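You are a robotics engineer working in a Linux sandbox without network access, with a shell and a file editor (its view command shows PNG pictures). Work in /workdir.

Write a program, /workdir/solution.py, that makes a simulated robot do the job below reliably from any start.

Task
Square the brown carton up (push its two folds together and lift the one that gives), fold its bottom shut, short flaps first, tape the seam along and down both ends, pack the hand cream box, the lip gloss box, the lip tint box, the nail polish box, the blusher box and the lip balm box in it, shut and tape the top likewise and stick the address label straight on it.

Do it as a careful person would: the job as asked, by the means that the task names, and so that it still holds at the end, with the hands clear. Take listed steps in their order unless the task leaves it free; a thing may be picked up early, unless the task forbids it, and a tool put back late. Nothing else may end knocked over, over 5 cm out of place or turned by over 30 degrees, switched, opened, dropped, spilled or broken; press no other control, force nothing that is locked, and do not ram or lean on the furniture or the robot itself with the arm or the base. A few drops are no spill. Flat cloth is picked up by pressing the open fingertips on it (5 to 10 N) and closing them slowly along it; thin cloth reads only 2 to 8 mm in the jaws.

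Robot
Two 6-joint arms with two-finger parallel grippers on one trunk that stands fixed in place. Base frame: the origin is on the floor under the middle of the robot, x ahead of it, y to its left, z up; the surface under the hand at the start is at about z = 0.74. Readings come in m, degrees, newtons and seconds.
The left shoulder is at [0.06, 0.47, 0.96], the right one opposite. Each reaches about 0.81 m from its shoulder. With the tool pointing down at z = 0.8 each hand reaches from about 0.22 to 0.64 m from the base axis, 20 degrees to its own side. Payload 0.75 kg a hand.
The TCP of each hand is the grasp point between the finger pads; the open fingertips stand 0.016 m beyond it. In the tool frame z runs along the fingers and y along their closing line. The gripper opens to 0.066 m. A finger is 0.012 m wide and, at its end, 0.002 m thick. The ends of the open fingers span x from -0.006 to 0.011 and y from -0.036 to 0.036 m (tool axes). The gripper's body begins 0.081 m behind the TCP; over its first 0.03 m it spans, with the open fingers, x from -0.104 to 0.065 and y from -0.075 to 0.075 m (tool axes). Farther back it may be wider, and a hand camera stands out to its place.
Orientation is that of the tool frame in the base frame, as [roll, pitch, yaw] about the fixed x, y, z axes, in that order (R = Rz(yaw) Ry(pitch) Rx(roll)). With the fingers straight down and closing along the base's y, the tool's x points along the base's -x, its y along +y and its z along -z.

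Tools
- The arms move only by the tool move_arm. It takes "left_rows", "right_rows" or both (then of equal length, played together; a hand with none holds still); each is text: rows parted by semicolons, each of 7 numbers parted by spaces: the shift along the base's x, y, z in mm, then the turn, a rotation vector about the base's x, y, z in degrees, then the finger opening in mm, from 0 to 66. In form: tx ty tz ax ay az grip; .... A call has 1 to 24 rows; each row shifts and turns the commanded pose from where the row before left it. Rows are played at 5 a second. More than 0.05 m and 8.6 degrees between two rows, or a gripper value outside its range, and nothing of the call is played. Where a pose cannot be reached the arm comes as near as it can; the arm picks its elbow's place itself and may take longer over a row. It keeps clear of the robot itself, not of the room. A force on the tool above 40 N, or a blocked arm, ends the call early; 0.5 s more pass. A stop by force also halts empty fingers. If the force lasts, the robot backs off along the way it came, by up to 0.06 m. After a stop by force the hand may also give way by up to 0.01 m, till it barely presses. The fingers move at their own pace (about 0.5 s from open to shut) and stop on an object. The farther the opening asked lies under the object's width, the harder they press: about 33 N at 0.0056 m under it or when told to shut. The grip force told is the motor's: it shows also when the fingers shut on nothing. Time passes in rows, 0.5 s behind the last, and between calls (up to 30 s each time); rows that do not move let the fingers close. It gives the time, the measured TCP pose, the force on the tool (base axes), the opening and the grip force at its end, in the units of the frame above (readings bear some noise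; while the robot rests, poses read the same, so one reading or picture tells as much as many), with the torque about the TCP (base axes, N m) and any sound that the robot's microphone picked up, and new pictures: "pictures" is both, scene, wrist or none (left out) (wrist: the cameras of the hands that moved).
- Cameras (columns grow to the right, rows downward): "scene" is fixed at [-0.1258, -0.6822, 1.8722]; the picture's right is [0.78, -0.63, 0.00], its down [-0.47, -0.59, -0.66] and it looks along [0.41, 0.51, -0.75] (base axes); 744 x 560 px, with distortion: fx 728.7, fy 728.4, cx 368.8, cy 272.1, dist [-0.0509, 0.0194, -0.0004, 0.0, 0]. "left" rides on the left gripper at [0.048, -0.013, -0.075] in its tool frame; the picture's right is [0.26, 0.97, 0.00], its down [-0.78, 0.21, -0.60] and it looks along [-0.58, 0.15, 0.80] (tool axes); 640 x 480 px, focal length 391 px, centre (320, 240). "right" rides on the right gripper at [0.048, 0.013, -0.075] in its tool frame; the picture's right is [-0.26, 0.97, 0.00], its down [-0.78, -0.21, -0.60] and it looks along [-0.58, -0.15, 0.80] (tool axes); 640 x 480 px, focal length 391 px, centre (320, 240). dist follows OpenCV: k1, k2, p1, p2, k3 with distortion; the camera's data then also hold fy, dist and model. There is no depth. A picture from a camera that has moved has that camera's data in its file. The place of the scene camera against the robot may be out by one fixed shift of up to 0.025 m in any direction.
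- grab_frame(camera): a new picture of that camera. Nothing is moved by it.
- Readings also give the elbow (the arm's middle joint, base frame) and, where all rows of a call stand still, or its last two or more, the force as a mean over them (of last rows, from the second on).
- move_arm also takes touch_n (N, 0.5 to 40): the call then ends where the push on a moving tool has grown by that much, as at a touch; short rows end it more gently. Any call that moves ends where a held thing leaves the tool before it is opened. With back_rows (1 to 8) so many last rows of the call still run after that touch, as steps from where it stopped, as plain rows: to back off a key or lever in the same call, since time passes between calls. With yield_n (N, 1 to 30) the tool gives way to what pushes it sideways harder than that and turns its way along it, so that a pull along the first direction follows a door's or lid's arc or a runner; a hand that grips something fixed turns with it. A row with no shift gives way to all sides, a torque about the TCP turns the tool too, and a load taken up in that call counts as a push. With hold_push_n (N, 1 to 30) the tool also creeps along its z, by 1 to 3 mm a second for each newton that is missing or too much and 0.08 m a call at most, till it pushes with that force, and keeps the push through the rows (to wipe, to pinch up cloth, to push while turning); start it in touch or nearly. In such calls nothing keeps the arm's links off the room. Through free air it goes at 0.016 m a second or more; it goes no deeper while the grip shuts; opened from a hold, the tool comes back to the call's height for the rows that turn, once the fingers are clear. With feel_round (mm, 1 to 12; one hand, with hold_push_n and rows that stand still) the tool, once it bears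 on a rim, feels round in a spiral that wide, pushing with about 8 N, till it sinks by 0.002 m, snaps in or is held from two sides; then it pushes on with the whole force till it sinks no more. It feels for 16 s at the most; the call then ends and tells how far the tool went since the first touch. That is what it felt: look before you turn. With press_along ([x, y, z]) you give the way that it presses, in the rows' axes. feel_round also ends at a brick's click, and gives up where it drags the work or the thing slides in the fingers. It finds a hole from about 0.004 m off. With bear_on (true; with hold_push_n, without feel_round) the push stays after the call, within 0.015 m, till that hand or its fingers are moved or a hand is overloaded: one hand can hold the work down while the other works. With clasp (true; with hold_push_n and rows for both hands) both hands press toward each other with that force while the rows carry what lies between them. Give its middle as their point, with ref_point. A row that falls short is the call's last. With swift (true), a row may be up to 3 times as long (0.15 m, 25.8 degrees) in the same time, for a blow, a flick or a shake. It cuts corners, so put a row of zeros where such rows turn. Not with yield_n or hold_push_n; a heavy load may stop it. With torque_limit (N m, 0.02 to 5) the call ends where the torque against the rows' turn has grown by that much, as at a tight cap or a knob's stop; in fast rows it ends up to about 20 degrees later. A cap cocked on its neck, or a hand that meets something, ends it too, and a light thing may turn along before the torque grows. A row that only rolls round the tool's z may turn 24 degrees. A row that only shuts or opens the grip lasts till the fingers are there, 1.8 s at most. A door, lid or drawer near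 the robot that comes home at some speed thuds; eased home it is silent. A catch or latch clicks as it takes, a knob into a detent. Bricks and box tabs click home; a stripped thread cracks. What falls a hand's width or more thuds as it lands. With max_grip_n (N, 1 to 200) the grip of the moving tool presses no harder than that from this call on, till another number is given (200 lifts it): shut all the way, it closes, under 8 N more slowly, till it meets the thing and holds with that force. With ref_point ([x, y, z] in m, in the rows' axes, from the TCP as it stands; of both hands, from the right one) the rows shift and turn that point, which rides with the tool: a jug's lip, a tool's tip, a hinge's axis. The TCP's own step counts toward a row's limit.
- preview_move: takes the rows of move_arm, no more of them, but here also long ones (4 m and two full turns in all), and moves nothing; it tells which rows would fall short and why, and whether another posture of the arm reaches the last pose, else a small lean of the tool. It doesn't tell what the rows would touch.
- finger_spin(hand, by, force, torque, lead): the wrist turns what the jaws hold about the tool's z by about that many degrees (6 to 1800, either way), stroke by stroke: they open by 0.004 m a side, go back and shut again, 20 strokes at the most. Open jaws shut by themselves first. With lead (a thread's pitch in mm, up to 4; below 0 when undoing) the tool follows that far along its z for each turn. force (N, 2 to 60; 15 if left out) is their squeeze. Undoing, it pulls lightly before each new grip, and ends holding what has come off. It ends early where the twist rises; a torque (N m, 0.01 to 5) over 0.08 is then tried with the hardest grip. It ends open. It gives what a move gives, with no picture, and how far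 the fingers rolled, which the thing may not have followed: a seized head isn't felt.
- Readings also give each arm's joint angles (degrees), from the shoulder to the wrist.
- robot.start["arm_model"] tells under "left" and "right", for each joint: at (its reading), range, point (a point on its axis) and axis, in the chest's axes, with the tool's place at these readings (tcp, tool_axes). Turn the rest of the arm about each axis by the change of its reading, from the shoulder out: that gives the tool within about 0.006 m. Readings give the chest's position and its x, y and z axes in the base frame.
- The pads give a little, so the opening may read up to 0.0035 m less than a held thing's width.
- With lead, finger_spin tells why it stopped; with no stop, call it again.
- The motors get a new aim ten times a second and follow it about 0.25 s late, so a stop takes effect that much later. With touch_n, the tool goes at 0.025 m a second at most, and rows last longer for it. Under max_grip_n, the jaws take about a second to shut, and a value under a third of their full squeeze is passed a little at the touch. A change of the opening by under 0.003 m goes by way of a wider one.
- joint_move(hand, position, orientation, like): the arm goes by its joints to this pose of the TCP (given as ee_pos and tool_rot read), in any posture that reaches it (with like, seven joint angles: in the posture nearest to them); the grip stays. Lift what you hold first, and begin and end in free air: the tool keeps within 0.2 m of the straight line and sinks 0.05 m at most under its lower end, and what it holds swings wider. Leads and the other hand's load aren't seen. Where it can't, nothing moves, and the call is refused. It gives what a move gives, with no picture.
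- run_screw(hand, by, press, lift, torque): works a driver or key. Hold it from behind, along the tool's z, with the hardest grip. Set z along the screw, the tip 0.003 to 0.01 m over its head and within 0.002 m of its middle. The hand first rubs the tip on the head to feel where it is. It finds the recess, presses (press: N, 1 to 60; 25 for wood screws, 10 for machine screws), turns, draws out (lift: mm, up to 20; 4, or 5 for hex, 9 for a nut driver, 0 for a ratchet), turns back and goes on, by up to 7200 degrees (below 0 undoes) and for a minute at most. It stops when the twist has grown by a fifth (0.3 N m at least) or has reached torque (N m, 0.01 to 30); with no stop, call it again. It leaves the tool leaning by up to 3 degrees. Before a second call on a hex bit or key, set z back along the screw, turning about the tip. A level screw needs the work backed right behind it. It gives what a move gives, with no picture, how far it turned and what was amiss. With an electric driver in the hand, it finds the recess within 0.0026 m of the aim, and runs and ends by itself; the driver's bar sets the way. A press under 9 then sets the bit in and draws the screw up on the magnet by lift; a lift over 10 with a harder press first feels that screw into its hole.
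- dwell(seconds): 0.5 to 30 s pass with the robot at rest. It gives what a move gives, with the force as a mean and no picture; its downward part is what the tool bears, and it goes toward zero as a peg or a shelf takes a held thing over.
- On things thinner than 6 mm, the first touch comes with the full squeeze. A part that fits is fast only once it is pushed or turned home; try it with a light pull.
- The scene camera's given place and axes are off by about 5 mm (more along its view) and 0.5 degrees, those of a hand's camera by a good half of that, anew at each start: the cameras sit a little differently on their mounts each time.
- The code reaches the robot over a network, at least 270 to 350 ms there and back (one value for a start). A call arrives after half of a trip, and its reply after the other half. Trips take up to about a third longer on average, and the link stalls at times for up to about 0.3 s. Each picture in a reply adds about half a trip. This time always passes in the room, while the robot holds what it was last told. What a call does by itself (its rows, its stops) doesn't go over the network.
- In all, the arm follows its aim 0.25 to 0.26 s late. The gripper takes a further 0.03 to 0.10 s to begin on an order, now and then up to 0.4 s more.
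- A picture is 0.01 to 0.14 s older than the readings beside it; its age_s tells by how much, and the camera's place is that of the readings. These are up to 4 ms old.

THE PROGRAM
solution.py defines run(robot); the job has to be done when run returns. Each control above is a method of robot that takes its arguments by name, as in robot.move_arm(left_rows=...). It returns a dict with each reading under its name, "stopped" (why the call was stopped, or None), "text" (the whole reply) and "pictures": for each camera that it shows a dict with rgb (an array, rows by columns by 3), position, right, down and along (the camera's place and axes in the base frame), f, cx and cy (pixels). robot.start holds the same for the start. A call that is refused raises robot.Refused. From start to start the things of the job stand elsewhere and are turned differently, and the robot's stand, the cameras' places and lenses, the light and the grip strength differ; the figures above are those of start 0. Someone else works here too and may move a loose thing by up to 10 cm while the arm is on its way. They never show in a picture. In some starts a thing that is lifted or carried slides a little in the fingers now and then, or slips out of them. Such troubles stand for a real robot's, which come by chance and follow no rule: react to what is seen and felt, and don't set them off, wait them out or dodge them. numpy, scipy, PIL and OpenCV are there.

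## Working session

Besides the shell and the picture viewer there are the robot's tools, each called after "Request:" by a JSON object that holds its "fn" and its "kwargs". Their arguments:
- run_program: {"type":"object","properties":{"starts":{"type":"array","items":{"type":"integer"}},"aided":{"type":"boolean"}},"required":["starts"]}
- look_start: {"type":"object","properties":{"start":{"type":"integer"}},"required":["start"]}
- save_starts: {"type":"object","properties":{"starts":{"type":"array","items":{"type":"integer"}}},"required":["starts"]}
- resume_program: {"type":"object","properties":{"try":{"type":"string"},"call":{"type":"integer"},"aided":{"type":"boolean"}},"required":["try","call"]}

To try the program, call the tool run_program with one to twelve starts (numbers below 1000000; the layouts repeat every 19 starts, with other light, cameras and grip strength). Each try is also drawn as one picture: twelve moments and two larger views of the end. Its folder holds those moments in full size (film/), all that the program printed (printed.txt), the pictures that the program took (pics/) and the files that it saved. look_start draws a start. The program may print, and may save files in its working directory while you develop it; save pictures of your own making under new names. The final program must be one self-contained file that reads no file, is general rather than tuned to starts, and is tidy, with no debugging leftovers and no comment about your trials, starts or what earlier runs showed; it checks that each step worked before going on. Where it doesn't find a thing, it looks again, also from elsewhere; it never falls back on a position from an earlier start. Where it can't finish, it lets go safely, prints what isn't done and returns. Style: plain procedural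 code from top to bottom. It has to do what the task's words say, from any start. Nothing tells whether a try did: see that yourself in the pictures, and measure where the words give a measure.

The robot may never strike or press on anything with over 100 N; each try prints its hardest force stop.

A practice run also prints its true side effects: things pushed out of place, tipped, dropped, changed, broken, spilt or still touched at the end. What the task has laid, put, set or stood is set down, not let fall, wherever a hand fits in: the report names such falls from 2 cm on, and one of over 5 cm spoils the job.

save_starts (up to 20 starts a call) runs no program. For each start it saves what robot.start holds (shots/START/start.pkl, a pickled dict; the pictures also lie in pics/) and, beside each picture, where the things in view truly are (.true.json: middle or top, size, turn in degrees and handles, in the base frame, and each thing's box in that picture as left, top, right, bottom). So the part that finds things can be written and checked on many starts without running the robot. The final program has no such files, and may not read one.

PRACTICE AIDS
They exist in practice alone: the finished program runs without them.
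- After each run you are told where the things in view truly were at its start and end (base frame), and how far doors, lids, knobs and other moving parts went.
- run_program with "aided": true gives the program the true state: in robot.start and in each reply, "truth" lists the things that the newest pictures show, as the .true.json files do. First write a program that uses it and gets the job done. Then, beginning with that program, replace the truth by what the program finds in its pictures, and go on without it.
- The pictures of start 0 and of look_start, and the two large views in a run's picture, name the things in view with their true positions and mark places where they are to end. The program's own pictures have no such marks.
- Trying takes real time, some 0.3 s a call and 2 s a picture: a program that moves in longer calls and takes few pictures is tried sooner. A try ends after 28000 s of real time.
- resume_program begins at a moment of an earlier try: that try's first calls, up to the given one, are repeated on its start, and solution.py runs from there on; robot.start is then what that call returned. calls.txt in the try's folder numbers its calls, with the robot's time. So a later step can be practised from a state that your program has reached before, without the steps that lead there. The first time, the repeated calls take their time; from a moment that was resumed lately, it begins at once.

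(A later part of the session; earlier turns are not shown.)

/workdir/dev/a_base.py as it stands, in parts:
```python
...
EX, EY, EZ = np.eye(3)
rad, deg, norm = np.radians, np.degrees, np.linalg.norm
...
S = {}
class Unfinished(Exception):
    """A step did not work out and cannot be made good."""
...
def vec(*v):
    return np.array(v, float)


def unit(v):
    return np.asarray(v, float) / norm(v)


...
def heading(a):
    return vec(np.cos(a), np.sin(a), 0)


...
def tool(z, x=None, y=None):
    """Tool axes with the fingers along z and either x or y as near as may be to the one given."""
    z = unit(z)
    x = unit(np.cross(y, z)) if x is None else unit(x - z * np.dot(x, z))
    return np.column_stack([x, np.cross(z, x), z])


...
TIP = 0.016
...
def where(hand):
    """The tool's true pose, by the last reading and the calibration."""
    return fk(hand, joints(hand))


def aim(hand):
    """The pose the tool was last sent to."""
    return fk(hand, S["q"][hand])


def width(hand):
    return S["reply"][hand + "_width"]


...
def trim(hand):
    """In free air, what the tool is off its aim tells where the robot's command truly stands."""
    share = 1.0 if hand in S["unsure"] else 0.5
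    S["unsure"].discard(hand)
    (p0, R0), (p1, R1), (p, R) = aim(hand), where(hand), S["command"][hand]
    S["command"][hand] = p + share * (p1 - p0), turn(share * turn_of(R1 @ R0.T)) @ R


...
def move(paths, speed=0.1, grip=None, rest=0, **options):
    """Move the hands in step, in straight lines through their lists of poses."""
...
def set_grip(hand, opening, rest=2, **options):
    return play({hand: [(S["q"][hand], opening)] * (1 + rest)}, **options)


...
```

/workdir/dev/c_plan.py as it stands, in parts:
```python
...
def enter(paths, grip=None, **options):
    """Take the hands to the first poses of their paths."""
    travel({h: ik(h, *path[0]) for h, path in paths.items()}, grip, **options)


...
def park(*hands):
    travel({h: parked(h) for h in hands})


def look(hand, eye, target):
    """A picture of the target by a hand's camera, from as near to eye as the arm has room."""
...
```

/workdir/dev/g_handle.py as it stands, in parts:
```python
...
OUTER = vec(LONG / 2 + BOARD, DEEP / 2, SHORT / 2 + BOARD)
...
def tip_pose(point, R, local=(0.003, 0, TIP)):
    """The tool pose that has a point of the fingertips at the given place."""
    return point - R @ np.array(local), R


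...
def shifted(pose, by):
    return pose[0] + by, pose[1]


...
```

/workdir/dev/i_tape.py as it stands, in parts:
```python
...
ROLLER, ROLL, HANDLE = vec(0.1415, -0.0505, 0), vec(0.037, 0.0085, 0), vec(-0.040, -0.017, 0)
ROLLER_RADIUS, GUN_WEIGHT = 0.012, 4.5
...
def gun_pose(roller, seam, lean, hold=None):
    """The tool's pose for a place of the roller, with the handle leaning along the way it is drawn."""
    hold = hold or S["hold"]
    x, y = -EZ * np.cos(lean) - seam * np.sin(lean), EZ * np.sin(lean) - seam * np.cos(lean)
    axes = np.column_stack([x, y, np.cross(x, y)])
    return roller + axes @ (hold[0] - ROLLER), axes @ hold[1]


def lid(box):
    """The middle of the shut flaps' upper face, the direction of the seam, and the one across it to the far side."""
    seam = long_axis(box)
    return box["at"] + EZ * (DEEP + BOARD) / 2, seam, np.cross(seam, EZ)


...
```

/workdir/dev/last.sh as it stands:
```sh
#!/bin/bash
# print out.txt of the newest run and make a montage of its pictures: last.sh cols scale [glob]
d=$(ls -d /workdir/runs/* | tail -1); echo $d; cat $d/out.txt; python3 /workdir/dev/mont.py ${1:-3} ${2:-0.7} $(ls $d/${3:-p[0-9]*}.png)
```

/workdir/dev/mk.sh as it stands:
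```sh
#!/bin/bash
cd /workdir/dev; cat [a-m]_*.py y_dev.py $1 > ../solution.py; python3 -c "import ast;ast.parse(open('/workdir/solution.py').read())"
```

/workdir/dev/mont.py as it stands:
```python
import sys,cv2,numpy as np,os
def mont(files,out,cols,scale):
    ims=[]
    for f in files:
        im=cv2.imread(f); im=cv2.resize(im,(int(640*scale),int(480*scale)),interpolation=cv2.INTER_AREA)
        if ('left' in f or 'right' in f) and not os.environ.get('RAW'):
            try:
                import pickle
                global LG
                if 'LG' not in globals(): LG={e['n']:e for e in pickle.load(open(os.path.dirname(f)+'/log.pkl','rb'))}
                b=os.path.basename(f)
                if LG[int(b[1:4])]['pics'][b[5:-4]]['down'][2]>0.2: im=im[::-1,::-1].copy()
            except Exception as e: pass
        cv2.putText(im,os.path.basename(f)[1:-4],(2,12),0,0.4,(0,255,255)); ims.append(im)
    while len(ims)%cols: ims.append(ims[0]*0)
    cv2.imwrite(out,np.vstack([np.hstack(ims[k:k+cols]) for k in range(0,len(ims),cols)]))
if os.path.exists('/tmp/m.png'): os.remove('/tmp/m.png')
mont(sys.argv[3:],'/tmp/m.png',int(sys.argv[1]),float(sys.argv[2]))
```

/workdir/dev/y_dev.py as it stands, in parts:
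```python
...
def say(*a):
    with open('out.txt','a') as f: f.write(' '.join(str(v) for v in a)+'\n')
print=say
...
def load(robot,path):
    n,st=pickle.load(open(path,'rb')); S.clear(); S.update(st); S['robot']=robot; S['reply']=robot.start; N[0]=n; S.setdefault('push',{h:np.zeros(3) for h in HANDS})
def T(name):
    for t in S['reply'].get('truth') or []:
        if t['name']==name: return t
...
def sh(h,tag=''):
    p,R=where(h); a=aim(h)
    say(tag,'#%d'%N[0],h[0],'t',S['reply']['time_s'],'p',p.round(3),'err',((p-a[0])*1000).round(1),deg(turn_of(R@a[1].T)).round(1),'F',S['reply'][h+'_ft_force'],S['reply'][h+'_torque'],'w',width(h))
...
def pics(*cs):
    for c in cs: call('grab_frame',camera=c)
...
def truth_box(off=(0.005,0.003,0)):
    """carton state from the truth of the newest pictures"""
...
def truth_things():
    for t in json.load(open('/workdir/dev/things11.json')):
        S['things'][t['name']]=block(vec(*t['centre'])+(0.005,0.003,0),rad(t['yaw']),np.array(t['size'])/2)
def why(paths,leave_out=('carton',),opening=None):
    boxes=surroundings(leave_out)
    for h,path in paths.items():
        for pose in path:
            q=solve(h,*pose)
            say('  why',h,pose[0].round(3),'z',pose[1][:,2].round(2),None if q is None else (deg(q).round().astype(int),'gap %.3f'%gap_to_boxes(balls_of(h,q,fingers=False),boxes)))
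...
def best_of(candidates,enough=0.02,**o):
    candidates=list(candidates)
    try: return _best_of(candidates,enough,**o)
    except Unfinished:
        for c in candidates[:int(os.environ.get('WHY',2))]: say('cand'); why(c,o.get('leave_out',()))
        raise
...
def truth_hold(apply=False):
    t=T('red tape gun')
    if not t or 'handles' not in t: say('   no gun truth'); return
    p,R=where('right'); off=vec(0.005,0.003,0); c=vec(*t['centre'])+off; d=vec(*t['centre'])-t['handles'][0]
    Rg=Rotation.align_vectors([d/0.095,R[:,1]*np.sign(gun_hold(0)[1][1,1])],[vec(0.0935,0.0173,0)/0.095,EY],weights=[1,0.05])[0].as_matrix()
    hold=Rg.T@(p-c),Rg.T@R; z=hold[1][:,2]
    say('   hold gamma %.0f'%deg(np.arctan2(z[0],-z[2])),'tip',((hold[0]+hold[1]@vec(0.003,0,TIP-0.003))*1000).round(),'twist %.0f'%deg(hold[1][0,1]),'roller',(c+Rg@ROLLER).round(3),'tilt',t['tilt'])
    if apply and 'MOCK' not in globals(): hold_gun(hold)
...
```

```bash
cd /workdir/dev; ./last.sh 3 0.65 | grep -v "^ #\|why"
```

```text
/workdir/runs/038_start11
   hold gamma 27 tip [-45. -18.  -6.] twist 1 roller [ 0.621 -0.289  0.773] tilt 18
   hold gamma 8 tip [-44. -18.  -7.] twist 1 roller [ 0.617 -0.29   0.774] tilt 0
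    red tape gun {'centre': [0.467, -0.254, 0.774], 'yaw': 5.0, 'tilt': 0, 'foot_top_z': [0.745, 0.803], 'handles': [[0.375, -0.279, 0.774]]}
    red tape gun {'centre': [0.467, -0.254, 0.774], 'yaw': 5.0, 'tilt': 0, 'foot_top_z': [0.745, 0.803], 'handles': [[0.375, -0.279, 0.774]]}
   box [ 0.368 -0.01   0.859] X [ 0.88 -0.47 -0.  ] Y [-0.  0. -1.] shear 87 flaps [90. 91. 90. 90.  1.  0.  0. -0.] rms 0.6
CKPT taped call 204 t 498.5
   box [ 0.367 -0.011  0.859] X [ 0.9  -0.44  0.  ] Y [ 0.  0. -1.] shear 87 flaps [90. 91. 90. 90.  1.  0.  0. -0.] rms 0.6
   box [0.378 0.008 0.859] X [ 0.69 -0.72 -0.  ] Y [-0. -0. -1.] shear 87 flaps [90. 91. 90. 90.  1.  0.  0. -0.] rms 0.6
   box [0.388 0.023 0.859] X [ 0.39 -0.92  0.  ] Y [ 0. -0. -1.] shear 87 flaps [90. 91. 90. 90.  1.  0.  0. -0.] rms 0.6
   box [0.403 0.038 0.859] X [ 0.03 -1.    0.  ] Y [ 0. -0. -1.] shear 87 flaps [90. 91. 90. 90.  1.  0.  0. -0.] rms 0.7
   box [0.403 0.038 0.859] X [ 0.03 -1.    0.  ] Y [ 0. -0. -1.] shear 87 flaps [90. 91. 90. 90.  1.  0.  0. -0.] rms 0.7
   box [0.403 0.038 0.859] X [ 0.03 -1.    0.  ] Y [ 0. -0. -1.] shear 87 flaps [90. 91. 90. 90.  1.  0.  0. -0.] rms 0.7
   box [0.407 0.036 0.859] X [ 0.06 -1.    0.  ] Y [-0. -0. -1.] shear 87 flaps [90. 91. 90. 90.  1.  0.  0. -0.] rms 0.6
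   box [0.404 0.035 0.864] X [ 0.06 -1.   -0.  ] Y [ 0.  0. -1.] shear 87 flaps [90. 91. 90. 90.  1.  0.  0. -0.] rms 0.7
   box [0.401 0.036 0.885] X [ 0.06 -1.    0.03] Y [-0.5  -0.05 -0.86] shear 87 flaps [90. 91. 90. 90.  1.  0.  0. -0.] rms 0.6
   box [0.397 0.037 0.869] X [ 0.05 -1.   -0.  ] Y [-0.87 -0.05 -0.49] shear 87 flaps [90. 91. 90. 90.  1.  0.  0. -0.] rms 0.6
   box [0.394 0.037 0.823] X [ 0.03 -1.   -0.03] Y [-1.   -0.03  0.  ] shear 87 flaps [90. 90. 90. 90.  1.  0.  0. -0.] rms 0.7
   box [0.396 0.038 0.816] X [ 0.03 -1.   -0.03] Y [-1.   -0.03  0.  ] shear 87 flaps [90. 90. 90. 90.  1.  0.  0. -0.] rms 0.7
   box [0.395 0.038 0.814] X [ 0.03 -1.    0.  ] Y [-1.   -0.03 -0.  ] shear 87 flaps [90. 90. 90. 90.  1.  0.  0. -0.] rms 0.7
cand
cand
Traceback (most recent call last):
  File "solution.py", line 1258, in run
    main()
    ~~~~^^
  File "solution.py", line 1347, in main
    tumble(vec(0.39,0.04,0)); pics('scene'); sync_box()
    ~~~~~~^^^^^^^^^^^^^^^^^^
  File "solution.py", line 993, in tumble
    clasp(stations, axis, 0.012 * (EZ + np.cross(EZ, axis)))
    ~~~~~^^^^^^^^^^^^^^^^^^^^^^^^^^^^^^^^^^^^^^^^^^^^^^^^^^^
  File "solution.py", line 956, in clasp
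    paths.update(best_of(({h: clasp_path(box, stations, touch, normals[h])} for touch in touches),
                 ~~~~~~~^^^^^^^^^^^^^^^^^^^^^^^^^^^^^^^^^^^^^^^^^^^^^^^^^^^^^^^^^^^^^^^^^^^^^^^^^^
  File "solution.py", line 1310, in best_of
    try: return _best_of(candidates,enough,**o)
                ~~~~~~~~^^^^^^^^^^^^^^^^^^^^^^^
  File "solution.py", line 734, in best_of
    raise Unfinished("the hands have no room for their next move")
<run_path>.Unfinished: the hands have no room for their next move

CKPT end call 223 t 532.6
```

View /tmp/m.png

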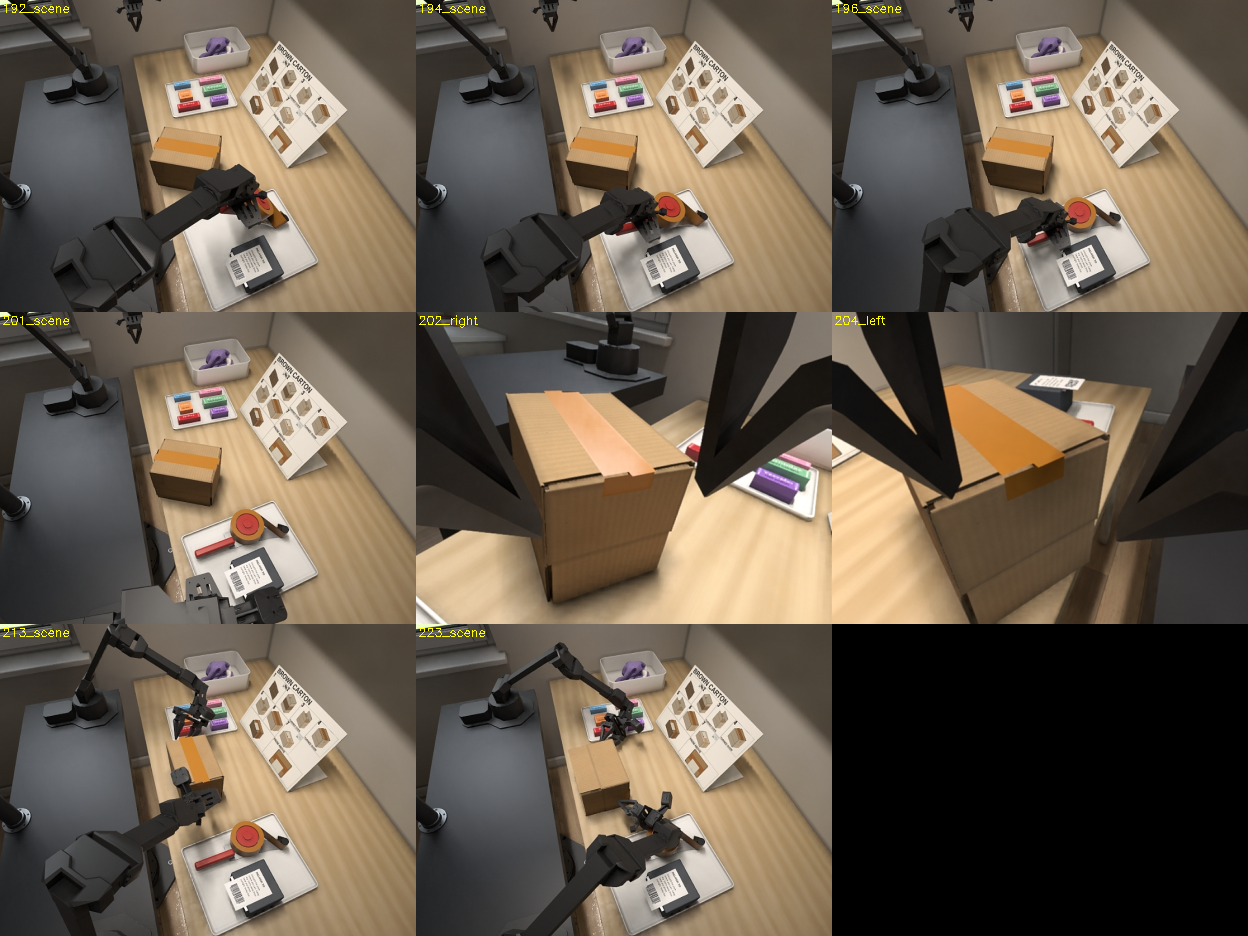

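```bash
cd /workdir/runs/038_start11; python3 -c "
import cv2,numpy as np
a=cv2.imread('p202_right.png'); b=cv2.imread('p204_left.png')
a=np.rot90(a,2) if 0 else a
cv2.imwrite('/tmp/m.png',np.hstack([cv2.resize(x,None,fx=1.3,fy=1.3) for x in (a,b)]))"; grep -n "heard" ../03[4-7]*/out.txt | head -30
```

```text
../034_start11/out.txt:10:[157] heard: rip
../034_start11/out.txt:13:[159] heard: rip
../034_start11/out.txt:17:[161] heard: rip
../035_start11/out.txt:4:[167] heard: rip
../035_start11/out.txt:12:[171] heard: snap
../035_start11/out.txt:18:[175] heard: rip
../035_start11/out.txt:21:[176] heard: rip
../036_start11/out.txt:3:[167] heard: rip
../036_start11/out.txt:6:[168] heard: rip, rip
../036_start11/out.txt:11:[169] heard: rip
../037_start11/out.txt:1:[170] heard: rip
../037_start11/out.txt:8:[173] heard: rip
../037_start11/out.txt:19:[179] heard: snap
```

View /tmp/m.png

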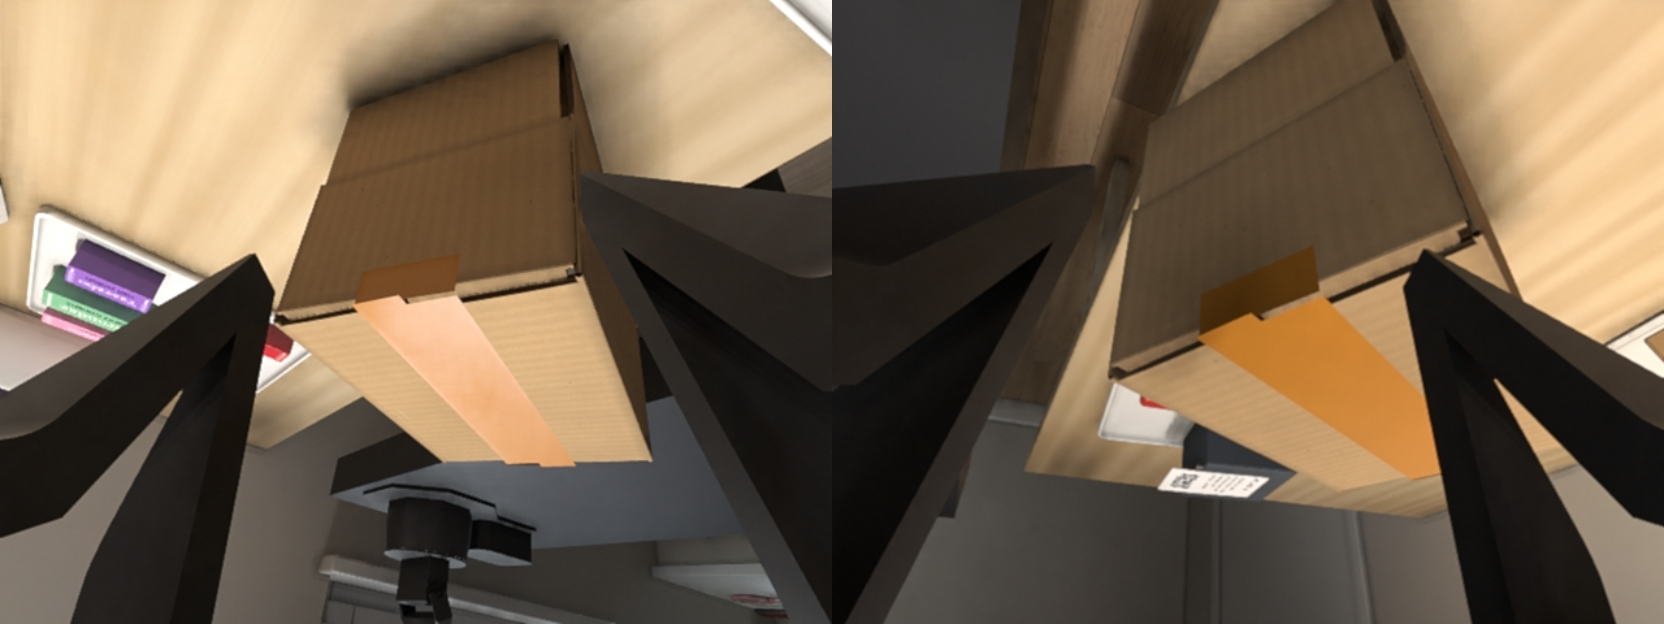

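```bash
cd /workdir/dev
cat >> i_tape.py <<'E'


def beside_seam(box):
    """The left hand's way down on the far flap alone, leaning away from the gun's way."""
    top, seam, far = lid(box)
    R = tool(-EZ * np.cos(rad(50)) - unit(far + 0.1 * seam) * np.sin(rad(50)), x=0.3 * seam - far)
    point = top + 0.06 * far + 0.02 * seam
    return [tip_pose(point + by, R, (-0.002, 0, TIP)) for by in (0.035 * EZ + 0.05 * seam + 0.02 * far, 0.02 * EZ, 0)]


def roll(along, up, lean, forward=0.0, down=0.0, speed=0.03, **options):
    """Take the roller to a place by the seam, pushing as told. Returns how far it is off, along and up."""
    top, seam, _ = lid(S["box"])
    S["push"]["right"] = forward * seam + (GUN_WEIGHT - down) * EZ
    if not move({"right": [gun_pose(top + seam * along + EZ * up, seam, rad(lean))]}, speed, **options):
        raise Unfinished("the tape gun was held up")
    (p, R), (p0, R0) = where("right"), aim("right")
    arm = (ROLLER - S["hold"][0]) @ S["hold"][1]
    miss = p + R @ arm - p0 - R0 @ arm
    say('roll %.3f %.3f %d'%(along,up,lean),'#%d'%N[0],'miss',(1000*vec(miss@seam,miss@np.cross(seam,EZ),miss[2])).round(1),'w',width('right')); truth_hold()
    return miss @ seam, miss[2]
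E
cat > x25.py <<'E'
RESUME=('033_start11',149)
def main():
    truth_hold(True); box=S['box']; top,seam,far=lid(box); end=OUTER[0]+ROLLER_RADIUS
    up=-roll(-end-0.02,-0.05,-3,rest=1)[1]
    s=-end
    for f in (3,8,8): s+=roll(s,-0.05+up,-3,f,rest=2)[0]
    roll(s,-0.025+up,-3,8); roll(s,-0.003+up,-3,8); truth_box()
    s=-end+roll(-end,0.0+up,-3,2,rest=1)[0]
    roll(s,0.024+up,0); roll(s+end-0.08,0.024+up,0); pics('left')
    h=0.012; h+=roll(s+end-0.08,h,0,0,10,rest=1)[1]
    roll(-0.03,h,10,0,10)
    S['push']['left']=np.zeros(3); way=beside_seam(box)
    move({'left':[shifted(aim('left'),0.03*EZ+0.02*seam)]},0.08,pictures='both')
    move({'left':way[:2]},0.08,grip={'left':0})
    S['push']['left']=-16*EZ
    move({'left':way[2:]},0.04,rest=2)
    roll(0.04,h,25,0,10); roll(0.09,h,50,0,10); roll(0.112,h,60,0,10)
    roll(end,-0.002,60,0,2)
    s=end
    for f in (4,8,8): s+=roll(s,-0.002,60,-f,rest=1)[0]
    roll(s,-0.025,60,-8); roll(s,-0.05,60,-8); truth_box()
    roll(s,-0.05,46,-6); roll(s,-0.05,36,-6)
    roll(0.15,-0.05,36); roll(0.15,0.04,25)
    S['push']['left']=np.zeros(3)
    p,R=aim('left'); move({'left':[(p+0.06*EZ-0.04*R[:,2],R)]}); park('left')
    move({'right':[gun_pose(top-seam*0.0-far*0.15+EZ*0.06,seam,0.1)]},0.12)
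    look('left',top+seam*0.22+0.10*EZ+0.08*far,top+seam*0.1-0.04*EZ)
    look('left',top-seam*0.16+0.12*EZ+0.2*far,top-seam*0.1-0.04*EZ); pics('scene'); truth_box()
E
./mk.sh x25.py; WHY=0 timeout 100 python3 mock.py | grep -v "box\|hold"
```

```text
roll -0.135 -0.050 -3 #150 miss [-0.4  3.9  6.9] w 0.0
roll -0.115 -0.057 -3 #151 miss [17.   8.5  7.2] w 0.0
roll -0.098 -0.057 -3 #152 miss [46.1 13.3  7.8] w 0.0
roll -0.052 -0.057 -3 #153 miss [45.8 10.   7.5] w 0.0
roll -0.006 -0.032 -3 #154 miss [46.2  6.6  7.7] w 0.0
roll -0.006 -0.010 -3 #155 miss [46.7  6.4  7.8] w 0.0
roll -0.115 -0.007 -3 #156 miss [11.6  6.6  7.1] w 0.0
roll -0.103 0.017 0 #157 miss [-0.1  3.2  6.8] w 0.0
roll -0.068 0.017 0 #158 miss [-0.1  3.3  6.7] w 0.0
roll -0.068 0.012 0 #160 miss [ 0.3 -4.1 -7.4] w 0.0
roll -0.030 0.005 10 #161 miss [ 1.  -4.3 -7.5] w 0.0
roll 0.040 0.005 25 #165 miss [ 1.8 -4.2 -7.8] w 0.0
roll 0.090 0.005 50 #166 miss [ 2.1 -3.7 -8.8] w 0.0
roll 0.112 0.005 60 #167 miss [ 1.7 -3.1 -9.2] w 0.0
roll 0.115 -0.002 60 #168 miss [-0.7  1.4  4.3] w 0.0
roll 0.115 -0.002 60 #169 miss [-22.   3.   9.] w 0.0
roll 0.093 -0.002 60 #170 miss [-42.5   1.3  10.3] w 0.0
roll 0.051 -0.002 60 #171 miss [-42.3  -1.6  10.1] w 0.0
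roll 0.008 -0.025 60 #172 miss [-42.   -4.4   9.5] w 0.0
roll 0.008 -0.050 60 #173 miss [-41.8  -4.3   9. ] w 0.0
roll 0.008 -0.050 46 #174 miss [-33.2  -1.4   8.9] w 0.0
roll 0.008 -0.050 36 #175 miss [-34.   -1.    8.6] w 0.0
roll 0.150 -0.050 36 #176 miss [-1.2  3.7  6.9] w 0.0
roll 0.150 0.040 25 #177 miss [-1.4  2.8  6.5] w 0.0
CKPT end call 184 t 99.5
```

```bash
cd /workdir/dev; sed -i 's/for f in (3,8,8): s+=roll(s,-0.05+up,-3,f,rest=2)\[0\]/for f in (3,8,8): s=min(s+roll(s,-0.05+up,-3,f,rest=2)[0],-end+0.028)/; s/for f in (4,8,8): s+=roll(s,-0.002,60,-f,rest=1)\[0\]/for f in (4,8,8): s=max(s+roll(s,-0.002,60,-f,rest=1)[0],end-0.028)/' x25.py; ./mk.sh x25.py; WHY=0 timeout 100 python3 mock.py | tail -2
```

```text
CKPT end call 184 t 89.9
```

Request:
{"fn": "resume_program", "kwargs": {"try": "033_start11", "call": 149, "aided": true}}

```text
start 11: the program ran to its end; ended at 473 s after 35 calls; force stops 0; side effects: pc gun is still touched; picture: runs/039_start11/film.png
truly, at the start (base frame, m): brown carton middle [0.466, 0.104, 0.742], turned -91.0 degrees; hand cream box middle [0.587, 0.385, 0.762], turned -92.0 degrees; brown carton inside top [0.424, 0.105, 0.813], turned -91.0 degrees; lip gloss box middle [0.589, 0.46, 0.758], turned -92.0 degrees; lip tint box middle [0.445, 0.313, 0.759], turned -92.0 degrees; nail polish box middle [0.585, 0.31, 0.762], turned -92.0 degrees; blusher box middle [0.447, 0.388, 0.757], turned -92.0 degrees; lip balm box middle [0.449, 0.463, 0.758], turned -92.0 degrees; address label middle [0.441, -0.398, 0.82], turned -84.0 degrees; brown carton back bottom flap middle [0.379, -0.034, 0.751], turned to 0.0 degrees (shut 90.0, open 0.0); brown carton front bottom flap middle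 [0.382, 0.106, 0.742], turned to 0.0 degrees (shut 90.0, open 0.0); brown carton right bottom flap middle [0.382, -0.064, 0.744], turned to -0.0 degrees (shut 90.0, open 0.0); brown carton left bottom flap middle [0.387, 0.136, 0.748], turned to 0.0 degrees (shut 90.0, open 0.0); brown carton back wall middle [0.463, -0.036, 0.751], turned to 178.0 degrees (shut 90.0, open 0.0); brown carton right wall middle [0.462, -0.067, 0.744], turned to 2.0 degrees (shut 90.0, open 0.0); brown carton left wall middle [0.467, 0.134, 0.748], turned to 2.0 degrees (shut 90.0, open 0.0)
truly, at the end (base frame, m): brown carton middle [0.327, -0.075, 0.859], turned -28.0 degrees; hand cream box middle [0.587, 0.385, 0.762], turned -92.0 degrees; brown carton inside top [0.36, -0.011, 0.901], turned -28.0 degrees; lip gloss box middle [0.589, 0.46, 0.758], turned -92.0 degrees; lip tint box middle [0.445, 0.313, 0.759], turned -92.0 degrees; nail polish box middle [0.585, 0.31, 0.762], turned -92.0 degrees; blusher box middle [0.447, 0.388, 0.757], turned -92.0 degrees; lip balm box middle [0.449, 0.463, 0.758], turned -92.0 degrees; address label middle [0.441, -0.398, 0.82], turned -84.0 degrees; red tape gun middle [0.326, -0.16, 1.109], turned -28.0 degrees; brown carton right bottom flap middle [0.422, -0.042, 0.903], turned to 91.1 degrees (shut 90.0, open 0.0); brown carton back bottom flap middle [0.383, 0.018, 0.907], turned to 90.3 degrees (shut 90.0, open 0.0); brown carton right wall middle [0.453, -0.06, 0.859], turned to 87.3 degrees (shut 90.0, open 0.0); brown carton back wall middle [0.399, 0.05, 0.859], turned to 92.7 degrees (shut 90.0, open 0.0); brown carton front bottom flap middle [0.343, -0.043, 0.907], turned to 90.3 degrees (shut 90.0, open 0.0); brown carton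 right top flap middle [0.453, -0.06, 0.779], turned to 0.0 degrees (shut 90.0, open 0.0)
truly, parts that move: brown carton back bottom flap turns from 90 (shut) to 0 (open) degrees: 0 at the start, 0 to 90.4 on the way, 90.3 at the end; brown carton front bottom flap turns from 90 (shut) to 0 (open) degrees: 0 at the start, 0 to 90.3 on the way, 90.3 at the end; brown carton right bottom flap turns from 90 (shut) to 0 (open) degrees: -0 at the start, -0 to 91.1 on the way, 91.1 at the end; brown carton left bottom flap turns from 90 (shut) to 0 (open) degrees: 0 at the start, 0 to 90.2 on the way, 90.2 at the end; brown carton back wall turns from 90 (shut) to 0 (open) degrees: 178 at the start, 92.7 to 178 on the way, 92.7 at the end; brown carton right wall turns from 90 (shut) to 0 (open) degrees: 2 at the start, 2 to 87.3 on the way, 87.3 at the end; brown carton left wall turns from 90 (shut) to 0 (open) degrees: 2 at the start, 2 to 87.3 on the way, 87.3 at the end; brown carton front top flap turns from 90 (shut) to 0 (open) degrees: 1.4 at the start, 1.4 to 1.5 on the way, 1.5 at the end
```

```bash
cd /workdir/dev; ./last.sh 3 0.8 | grep -v "^ #\|why"
```

```text
/workdir/runs/039_start11
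   hold gamma 49 tip [-44. -16. -14.] twist 1 roller [ 0.487 -0.093  0.89 ] tilt 85
roll -0.135 -0.050 -3 #150 miss [ 0.2 -1.1 -8.2] w 0.0214
   hold gamma 50 tip [-43. -16. -14.] twist 0 roller [ 0.489 -0.071  0.851] tilt 90
roll -0.115 -0.042 -3 #151 miss [ 0.3  0.7 -8.6] w 0.0214
   hold gamma 50 tip [-43. -16. -14.] twist 0 roller [ 0.472 -0.062  0.859] tilt 90
roll -0.115 -0.042 -3 #152 miss [ 8.6  3.5 -8.3] w 0.0221
   hold gamma 50 tip [-44. -16. -13.] twist -3 roller [ 0.475 -0.059  0.857] tilt 90
roll -0.106 -0.042 -3 #153 miss [ 4.3  3.3 -7.7] w 0.0223
   hold gamma 50 tip [-43. -16. -13.] twist -4 roller [ 0.475 -0.059  0.857] tilt 90
[154] heard: rip
roll -0.102 -0.017 -3 #154 miss [ 4.   2.1 -7. ] w 0.0229
   hold gamma 50 tip [-43. -16. -13.] twist -5 roller [ 0.475 -0.058  0.883] tilt 91
[155] heard: rip
roll -0.102 0.005 -3 #155 miss [ 4.6  2.3 -5. ] w 0.0229
   hold gamma 50 tip [-44. -16. -13.] twist -5 roller [ 0.475 -0.056  0.905] tilt 91
   box [ 0.368 -0.009  0.859] X [ 0.89 -0.47  0.  ] Y [ 0. -0. -1.] shear 87 flaps [90. 91. 90. 90.  2.  0.  0. -0.] rms 0.6
roll -0.115 0.008 -3 #156 miss [9.5 2.5 1.1] w 0.0216
   hold gamma 51 tip [-45. -16. -13.] twist -0 roller [ 0.469 -0.053  0.915] tilt 92
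roll -0.105 0.032 0 #157 miss [ 0.7  0.6 -9.1] w 0.0216
   hold gamma 51 tip [-45. -16. -13.] twist -1 roller [ 0.468 -0.056  0.93 ] tilt 91
roll -0.070 0.032 0 #158 miss [ 0.4  2.  -6.6] w 0.0216
   hold gamma 51 tip [-45. -16. -14.] twist -0 roller [ 0.437 -0.037  0.932] tilt 91
[160] heard: rip
roll -0.070 0.012 0 #160 miss [-2.5 -0.3  0.9] w 0.0216
   hold gamma 50 tip [-45. -16. -13.] twist 0 roller [ 0.435 -0.042  0.92 ] tilt 90
[161] heard: rip, rip
roll -0.030 0.013 10 #161 miss [-7.  -1.  -0.8] w 0.0216
   hold gamma 49 tip [-45. -16. -13.] twist 0 roller [ 0.403 -0.028  0.92 ] tilt 90
[165] heard: rip, rip, rip
roll 0.040 0.013 25 #165 miss [-5.9 -2.5 -2.6] w 0.0216
   hold gamma 50 tip [-44. -18. -12.] twist -0 roller [0.342 0.005 0.921] tilt 90
[166] heard: rip, rip, rip
roll 0.090 0.013 50 #166 miss [-2.9 -2.9 -6.4] w 0.0216
   hold gamma 50 tip [-44. -19. -11.] twist -1 roller [0.296 0.029 0.921] tilt 89
[167] heard: rip
roll 0.112 0.013 60 #167 miss [  5.6  -4.1 -16. ] w 0.0216
   hold gamma 49 tip [-43. -19. -11.] twist 0 roller [0.264 0.043 0.909] tilt 89
roll 0.115 -0.002 60 #168 miss [ 3.  -1.  -7.1] w 0.0216
   hold gamma 50 tip [-44. -19. -10.] twist 0 roller [0.267 0.047 0.903] tilt 91
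roll 0.115 -0.002 60 #169 miss [-0.3  1.9 -9.7] w 0.0219
   hold gamma 50 tip [-44. -19. -10.] twist 2 roller [0.269 0.05  0.897] tilt 91
[170] heard: rip
roll 0.115 -0.002 60 #170 miss [-10.2   3.7 -10.5] w 0.0226
   hold gamma 49 tip [-44. -19. -12.] twist 6 roller [0.269 0.05  0.886] tilt 92
roll 0.104 -0.002 60 #171 miss [ -0.8   2.3 -15. ] w 0.0227
   hold gamma 49 tip [-44. -18. -11.] twist 6 roller [0.269 0.05  0.881] tilt 92
[172] heard: rip
roll 0.104 -0.025 60 #172 miss [ -0.5   3.2 -13.7] w 0.0227
   hold gamma 49 tip [-45. -18. -11.] twist 6 roller [0.271 0.049 0.861] tilt 92
roll 0.104 -0.050 60 #173 miss [-1.   2.5 -6.8] w 0.0227
   hold gamma 50 tip [-44. -18. -11.] twist 6 roller [0.27  0.051 0.841] tilt 93
   box [ 0.368 -0.009  0.859] X [ 0.89 -0.46  0.  ] Y [ 0.  0. -1.] shear 87 flaps [90. 91. 90. 90.  2.  0.  0. -0.] rms 0.6
roll 0.104 -0.050 46 #174 miss [-0.6  4.2 -6.3] w 0.0227
   hold gamma 48 tip [-45. -17. -11.] twist 6 roller [0.267 0.049 0.844] tilt 92
roll 0.104 -0.050 36 #175 miss [ 5.6  6.1 -1.4] w 0.0227
   hold gamma 47 tip [-44. -17. -12.] twist 6 roller [0.258 0.052 0.852] tilt 91
roll 0.150 -0.050 36 #176 miss [ 3.1  0.9 -0.7] w 0.0222
   hold gamma 49 tip [-44. -18. -11.] twist 3 roller [0.229 0.068 0.856] tilt 90
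roll 0.150 0.040 25 #177 miss [ 0.7  1.6 -7.8] w 0.0222
   hold gamma 49 tip [-45. -18. -11.] twist 3 roller [0.231 0.064 0.939] tilt 89
[180] heard: snap
   box [ 0.368 -0.01   0.859] X [ 0.89 -0.46  0.  ] Y [ 0. -0. -1.] shear 87 flaps [90. 91. 90. 90.  2.  0.  0. -0.] rms 0.7
CKPT end call 184 t 472.4
```

View /tmp/m.png

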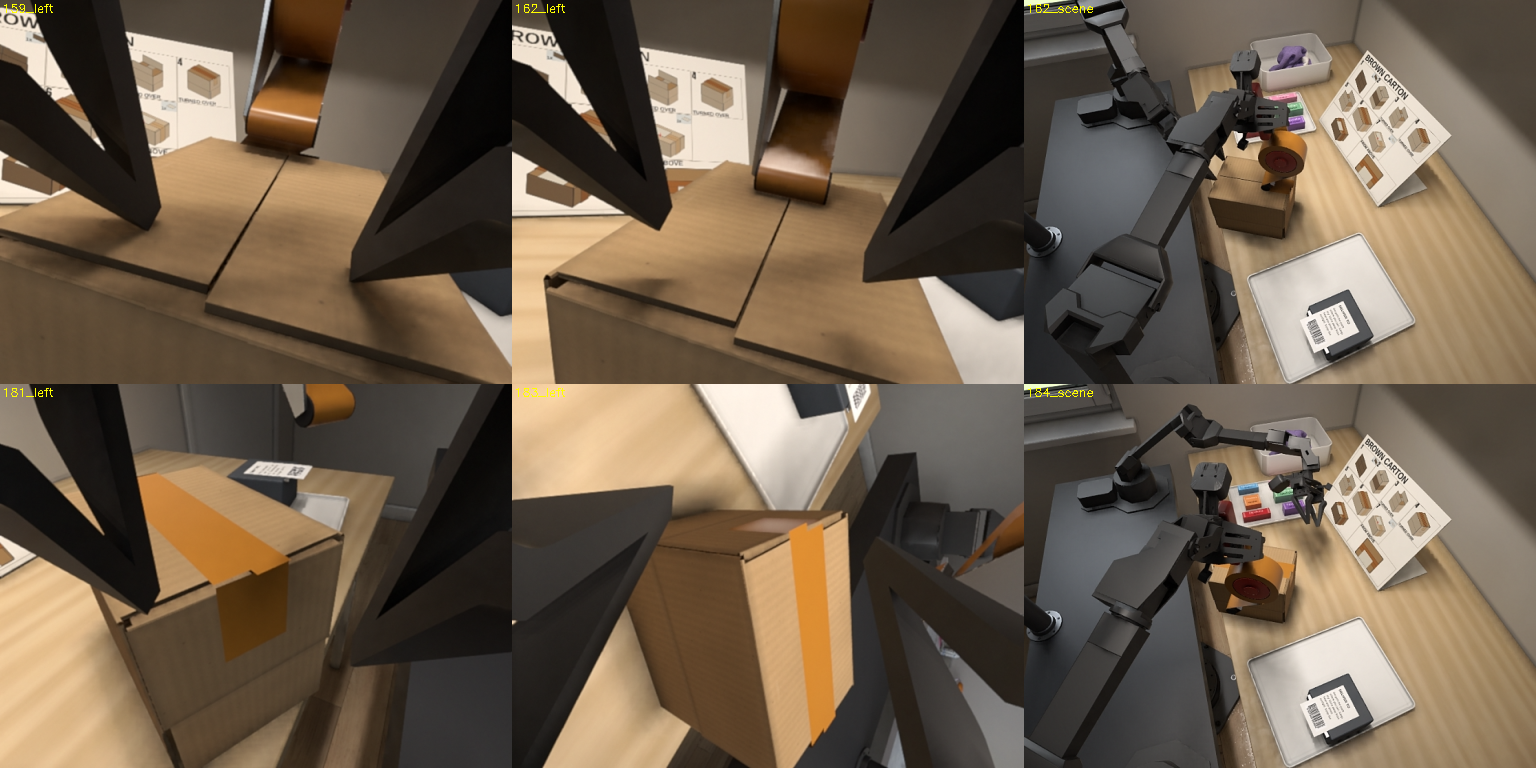

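```bash
cd /workdir/dev
python3 - <<'E'
import json,glob
for s in range(19):
    o={}
    for f in glob.glob(f'/workdir/shots/{s}/pics/*.true.json'):
        for t in json.load(open(f))['things']: o[t['name']]=t
    g=lambda n:(o[n]['centre'][:2],o[n]['yaw']) if n in o else None
    print(s,'label',g('address label'),'gun',g('red tape gun'),'cart',g('brown carton'),'cream',g('hand cream box'),'tint',g('lip tint box'))
print(o.get('address label'),o.get('label feeder'))
E
```

```text
0 label ([0.429, -0.448], -85.0) gun None cart ([0.471, 0.068], -121.0) cream ([0.606, 0.33], -92.0) tint ([0.464, 0.259], -92.0)
1 label ([0.475, -0.433], -105.0) gun None cart ([0.473, 0.07], -108.0) cream ([0.636, 0.324], -95.0) tint ([0.49, 0.261], -95.0)
2 label ([0.409, -0.494], -93.0) gun None cart ([0.419, 0.042], -94.0) cream ([0.518, 0.3], -88.0) tint ([0.38, 0.221], -88.0)
3 label ([0.386, -0.393], -94.0) gun None cart None cream ([0.508, 0.38], -88.0) tint ([0.371, 0.3], -88.0)
4 label ([0.415, -0.383], -87.0) gun None cart ([0.468, 0.092], -93.0) cream ([0.473, 0.352], 89.0) tint ([0.615, 0.423], 89.0)
5 label ([0.419, -0.431], -90.0) gun None cart ([0.442, 0.069], -114.0) cream ([0.399, 0.328], 89.0) tint ([0.541, 0.4], 89.0)
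6 label ([0.393, -0.34], -80.0) gun None cart ([0.393, 0.153], -88.0) cream ([0.533, 0.43], -89.0) tint ([0.394, 0.352], -89.0)
7 label ([0.41, -0.451], -86.0) gun None cart ([0.417, 0.077], -114.0) cream ([0.512, 0.327], -91.0) tint ([0.371, 0.253], -91.0)
8 label ([0.397, -0.551], -92.0) gun None cart ([0.43, -0.02], -89.0) cream ([0.508, 0.23], -90.0) tint ([0.368, 0.155], -90.0)
9 label ([0.419, -0.53], -100.0) gun None cart ([0.388, -0.032], 1.0) cream ([0.385, 0.383], 1.0) tint ([0.462, 0.244], 1.0)
10 label ([0.417, -0.552], -90.0) gun None cart None cream ([0.508, 0.23], -90.0) tint ([0.368, 0.155], -90.0)
11 label ([0.441, -0.398], -84.0) gun None cart ([0.466, 0.104], -91.0) cream ([0.587, 0.385], -92.0) tint ([0.445, 0.313], -92.0)
12 label ([0.46, -0.359], -88.0) gun ([0.492, -0.218], 2.0) cart None cream ([0.442, 0.437], 79.0) tint ([0.594, 0.484], 79.0)
13 label ([0.383, -0.331], -90.0) gun ([0.419, -0.191], 0.0) cart None cream ([0.467, 0.409], -76.0) tint ([0.349, 0.303], -76.0)
14 label ([0.381, -0.437], -93.0) gun None cart ([0.387, 0.043], -108.0) cream ([0.532, 0.336], -93.0) tint ([0.388, 0.269], -93.0)
15 label ([0.408, -0.446], -93.0) gun None cart ([0.404, 0.085], -85.0) cream ([0.561, 0.342], -88.0) tint ([0.424, 0.261], -88.0)
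16 label ([0.391, -0.328], -99.0) gun None cart ([0.353, 0.156], -98.0) cream ([0.517, 0.441], -92.0) tint ([0.375, 0.37], -92.0)
17 label ([0.393, -0.436], -91.0) gun None cart None cream ([0.548, 0.346], -89.0) tint ([0.41, 0.268], -89.0)
18 label ([0.369, -0.4], -94.0) gun None cart ([0.37, 0.109], -92.0) cream ([0.409, 0.385], 79.0) tint ([0.561, 0.432], 79.0)
{'name': 'address label', 'centre': [0.369, -0.4, 0.82], 'size': [0.076, 0.114, 0.0], 'yaw': -94.0, 'tilt': 0, 'foot_top_z': [0.819, 0.821]} None
```

```bash
cd /workdir/dev; python3 -c "
import json
for t in json.load(open('things11.json')): print(t)"; cat > x26.py <<'E'
RESUME=('038_start11',204)
def lt():
    t=T('address label'); say('   label #%d'%N[0],t and {k:v for k,v in t.items() if k not in('name','box')},'w',width('right'))
def main():
    truth_things(); park('left')
    c=vec(0.441+0.005,-0.398+0.003,0.82); h=heading(rad(6)); b=np.cross(EZ,h)
    look('right',c-0.10*h-0.17*b+0.06*EZ,c-0.03*h)
    beta=rad(40); t=np.cos(beta)*h-np.sin(beta)*EZ; y=np.sin(beta)*h+np.cos(beta)*EZ
    cands=[]
    for psi in rad([40,-40,25,-25,55,-55]):
        for f in (1,-1):
            R=tool(t*np.cos(psi)+b*np.sin(psi),y=f*y); g=tip_pose(c-h*0.038,R)
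            cands.append({'right':[shifted(g,-0.04*h+0.03*EZ),shifted(g,-0.035*h),g,shifted(g,-0.02*h+0.02*EZ),shifted(g,-0.05*h+0.08*EZ)]})
    P=best_of(cands,opening=0.03)['right']; why({'right':P})
    enter({'right':P},{'right':0.03})
    move({'right':P[1:2]},0.05,rest=1,pictures='wrist'); trim('right')
    move({'right':P[2:3]},0.04,rest=1,pictures='both'); sh('right'); lt()
    set_grip('right',0,pictures='both'); lt()
    move({'right':P[3:4]},0.02,pictures='both'); sh('right'); lt()
    move({'right':P[4:5]},0.03,rest=2,pictures='both'); sh('right'); lt()
E
./mk.sh x26.py; WHY=0 timeout 100 python3 mock.py | tail -12
```

```text
{'name': 'hand cream box', 'centre': [0.587, 0.385, 0.762], 'size': [0.038, 0.11, 0.034], 'yaw': -92.0, 'tilt': 0, 'foot_top_z': [0.745, 0.779]}
{'name': 'lip gloss box', 'centre': [0.589, 0.46, 0.758], 'size': [0.026, 0.11, 0.026], 'yaw': -92.0, 'tilt': 0, 'foot_top_z': [0.745, 0.771]}
{'name': 'lip tint box', 'centre': [0.445, 0.313, 0.759], 'size': [0.028, 0.1, 0.028], 'yaw': -92.0, 'tilt': 0, 'foot_top_z': [0.745, 0.773]}
{'name': 'nail polish box', 'centre': [0.585, 0.31, 0.762], 'size': [0.034, 0.078, 0.034], 'yaw': -92.0, 'tilt': 0, 'foot_top_z': [0.745, 0.779]}
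{'name': 'blusher box', 'centre': [0.447, 0.388, 0.757], 'size': [0.054, 0.06, 0.024], 'yaw': -92.0, 'tilt': 0, 'foot_top_z': [0.745, 0.769]}
{'name': 'lip balm box', 'centre': [0.449, 0.463, 0.758], 'size': [0.026, 0.078, 0.026], 'yaw': -92.0, 'tilt': 0, 'foot_top_z': [0.745, 0.771]}
{'name': 'address label', 'centre': [0.441, -0.398, 0.82], 'size': [0.076, 0.114, 0.0], 'yaw': -84.0, 'tilt': 0, 'foot_top_z': [0.819, 0.821]}
{'name': 'red tape gun', 'centre': [0.462, -0.255, 0.774], 'size': [0.307, 0.125, 0.058], 'yaw': 6.0, 'tilt': 0, 'foot_top_z': [0.745, 0.803], 'handles': [[0.371, -0.282, 0.774]]}
{'name': 'label feeder', 'centre': [0.466, -0.396, 0.782], 'size': [0.12, 0.118, 0.075], 'yaw': -84.0, 'tilt': 0, 'foot_top_z': [0.745, 0.82]}
{'name': 'white tool tray', 'centre': [0.478, -0.324, 0.746], 'size': [0.28, 0.36, 0.013], 'yaw': -84.0, 'tilt': 0, 'foot_top_z': [0.74, 0.753]}
{'name': 'white goods tray', 'centre': [0.517, 0.386, 0.746], 'size': [0.23, 0.3, 0.013], 'yaw': -92.0, 'tilt': 0, 'foot_top_z': [0.74, 0.753]}
  why right [ 0.362 -0.416  0.857] z [ 0.52  0.7  -0.49] (array([-23,  13, 149,  92,  58, -41]), 'gap 0.060')
  why right [ 0.367 -0.416  0.827] z [ 0.52  0.7  -0.49] (array([-23,  21, 148,  97,  58, -49]), 'gap 0.058')
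  why right [ 0.402 -0.412  0.827] z [ 0.52  0.7  -0.49] (array([-19,  23, 142,  98,  57, -44]), 'gap 0.048')
  why right [ 0.382 -0.414  0.847] z [ 0.52  0.7  -0.49] (array([-21,  17, 146,  95,  57, -41]), 'gap 0.072')
  why right [ 0.352 -0.418  0.907] z [ 0.52  0.7  -0.49] (array([-25,  -1, 150,  83,  59, -25]), 'gap 0.080')
   label #209 {'centre': [0.441, -0.398, 0.82], 'size': [0.076, 0.114, 0.0], 'yaw': -84.0, 'tilt': 0, 'foot_top_z': [0.819, 0.821]} w 0.03
   label #210 {'centre': [0.441, -0.398, 0.82], 'size': [0.076, 0.114, 0.0], 'yaw': -84.0, 'tilt': 0, 'foot_top_z': [0.819, 0.821]} w 0.0
   label #211 {'centre': [0.441, -0.398, 0.82], 'size': [0.076, 0.114, 0.0], 'yaw': -84.0, 'tilt': 0, 'foot_top_z': [0.819, 0.821]} w 0.0
   label #212 {'centre': [0.441, -0.398, 0.82], 'size': [0.076, 0.114, 0.0], 'yaw': -84.0, 'tilt': 0, 'foot_top_z': [0.819, 0.821]} w 0.0
CKPT end call 212 t 24.8
```

Request:
{"fn": "resume_program", "kwargs": {"try": "038_start11", "call": 204, "aided": true}}

```text
start 11: the program ran to its end; ended at 525 s after 8 calls; force stops 0; side effects: pc label is still touched; picture: runs/040_start11/film.png
truly, at the start (base frame, m): brown carton middle [0.466, 0.104, 0.742], turned -91.0 degrees; hand cream box middle [0.587, 0.385, 0.762], turned -92.0 degrees; brown carton inside top [0.424, 0.105, 0.813], turned -91.0 degrees; lip gloss box middle [0.589, 0.46, 0.758], turned -92.0 degrees; lip tint box middle [0.445, 0.313, 0.759], turned -92.0 degrees; nail polish box middle [0.585, 0.31, 0.762], turned -92.0 degrees; blusher box middle [0.447, 0.388, 0.757], turned -92.0 degrees; lip balm box middle [0.449, 0.463, 0.758], turned -92.0 degrees; address label middle [0.441, -0.398, 0.82], turned -84.0 degrees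; brown carton back bottom flap middle [0.379, -0.034, 0.751], turned to 0.0 degrees (shut 90.0, open 0.0); brown carton front bottom flap middle [0.382, 0.106, 0.742], turned to 0.0 degrees (shut 90.0, open 0.0); brown carton right bottom flap middle [0.382, -0.064, 0.744], turned to -0.0 degrees (shut 90.0, open 0.0); brown carton left bottom flap middle [0.387, 0.136, 0.748], turned to 0.0 degrees (shut 90.0, open 0.0); brown carton back wall middle [0.463, -0.036, 0.751], turned to 178.0 degrees (shut 90.0, open 0.0); brown carton right wall middle [0.462, -0.067, 0.744], turned to 2.0 degrees (shut 90.0, open 0.0); brown carton left wall middle [0.467, 0.134, 0.748], turned to 2.0 degrees (shut 90.0, open 0.0)
truly, at the end (base frame, m): brown carton middle [0.327, -0.075, 0.859], turned -28.0 degrees; hand cream box middle [0.587, 0.385, 0.762], turned -92.0 degrees; brown carton inside top [0.36, -0.011, 0.901], turned -28.0 degrees; lip gloss box middle [0.589, 0.46, 0.758], turned -92.0 degrees; lip tint box middle [0.445, 0.313, 0.759], turned -92.0 degrees; nail polish box middle [0.585, 0.31, 0.762], turned -92.0 degrees; blusher box middle [0.447, 0.388, 0.757], turned -92.0 degrees; lip balm box middle [0.449, 0.463, 0.758], turned -92.0 degrees; address label middle [0.377, -0.406, 0.867], turned -84.0 degrees; label feeder middle [0.467, -0.395, 0.782], turned -84.0 degrees; white tool tray middle [0.478, -0.324, 0.746], turned -84.0 degrees; red tape gun middle [0.464, -0.255, 0.774], turned 5.0 degrees; brown carton front top flap middle [0.327, -0.074, 0.775], turned to 1.4 degrees (shut 90.0, open 0.0); brown carton front bottom flap middle [0.343, -0.043, 0.907], turned to 90.1 degrees (shut 90.0, open 0.0); brown carton right wall middle [0.453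, -0.06, 0.859], turned to 87.3 degrees (shut 90.0, open 0.0); brown carton right bottom flap middle [0.422, -0.042, 0.903], turned to 91.1 degrees (shut 90.0, open 0.0)
truly, parts that move: brown carton back bottom flap turns from 90 (shut) to 0 (open) degrees: 0 at the start, 0 to 90.3 on the way, 90.3 at the end; brown carton front bottom flap turns from 90 (shut) to 0 (open) degrees: 0 at the start, 0 to 90.1 on the way, 90.1 at the end; brown carton right bottom flap turns from 90 (shut) to 0 (open) degrees: -0 at the start, -0 to 91.1 on the way, 91.1 at the end; brown carton left bottom flap turns from 90 (shut) to 0 (open) degrees: 0 at the start, 0 to 90.2 on the way, 90.2 at the end; brown carton back wall turns from 90 (shut) to 0 (open) degrees: 178 at the start, 92.7 to 178 on the way, 92.7 at the end; brown carton right wall turns from 90 (shut) to 0 (open) degrees: 2 at the start, 2 to 87.3 on the way, 87.3 at the end; brown carton left wall turns from 90 (shut) to 0 (open) degrees: 2 at the start, 2 to 87.3 on the way, 87.3 at the end; brown carton right top flap turns from 90 (shut) to 0 (open) degrees: 0 at the start, 0 to 0 on the way, 0 at the end
```

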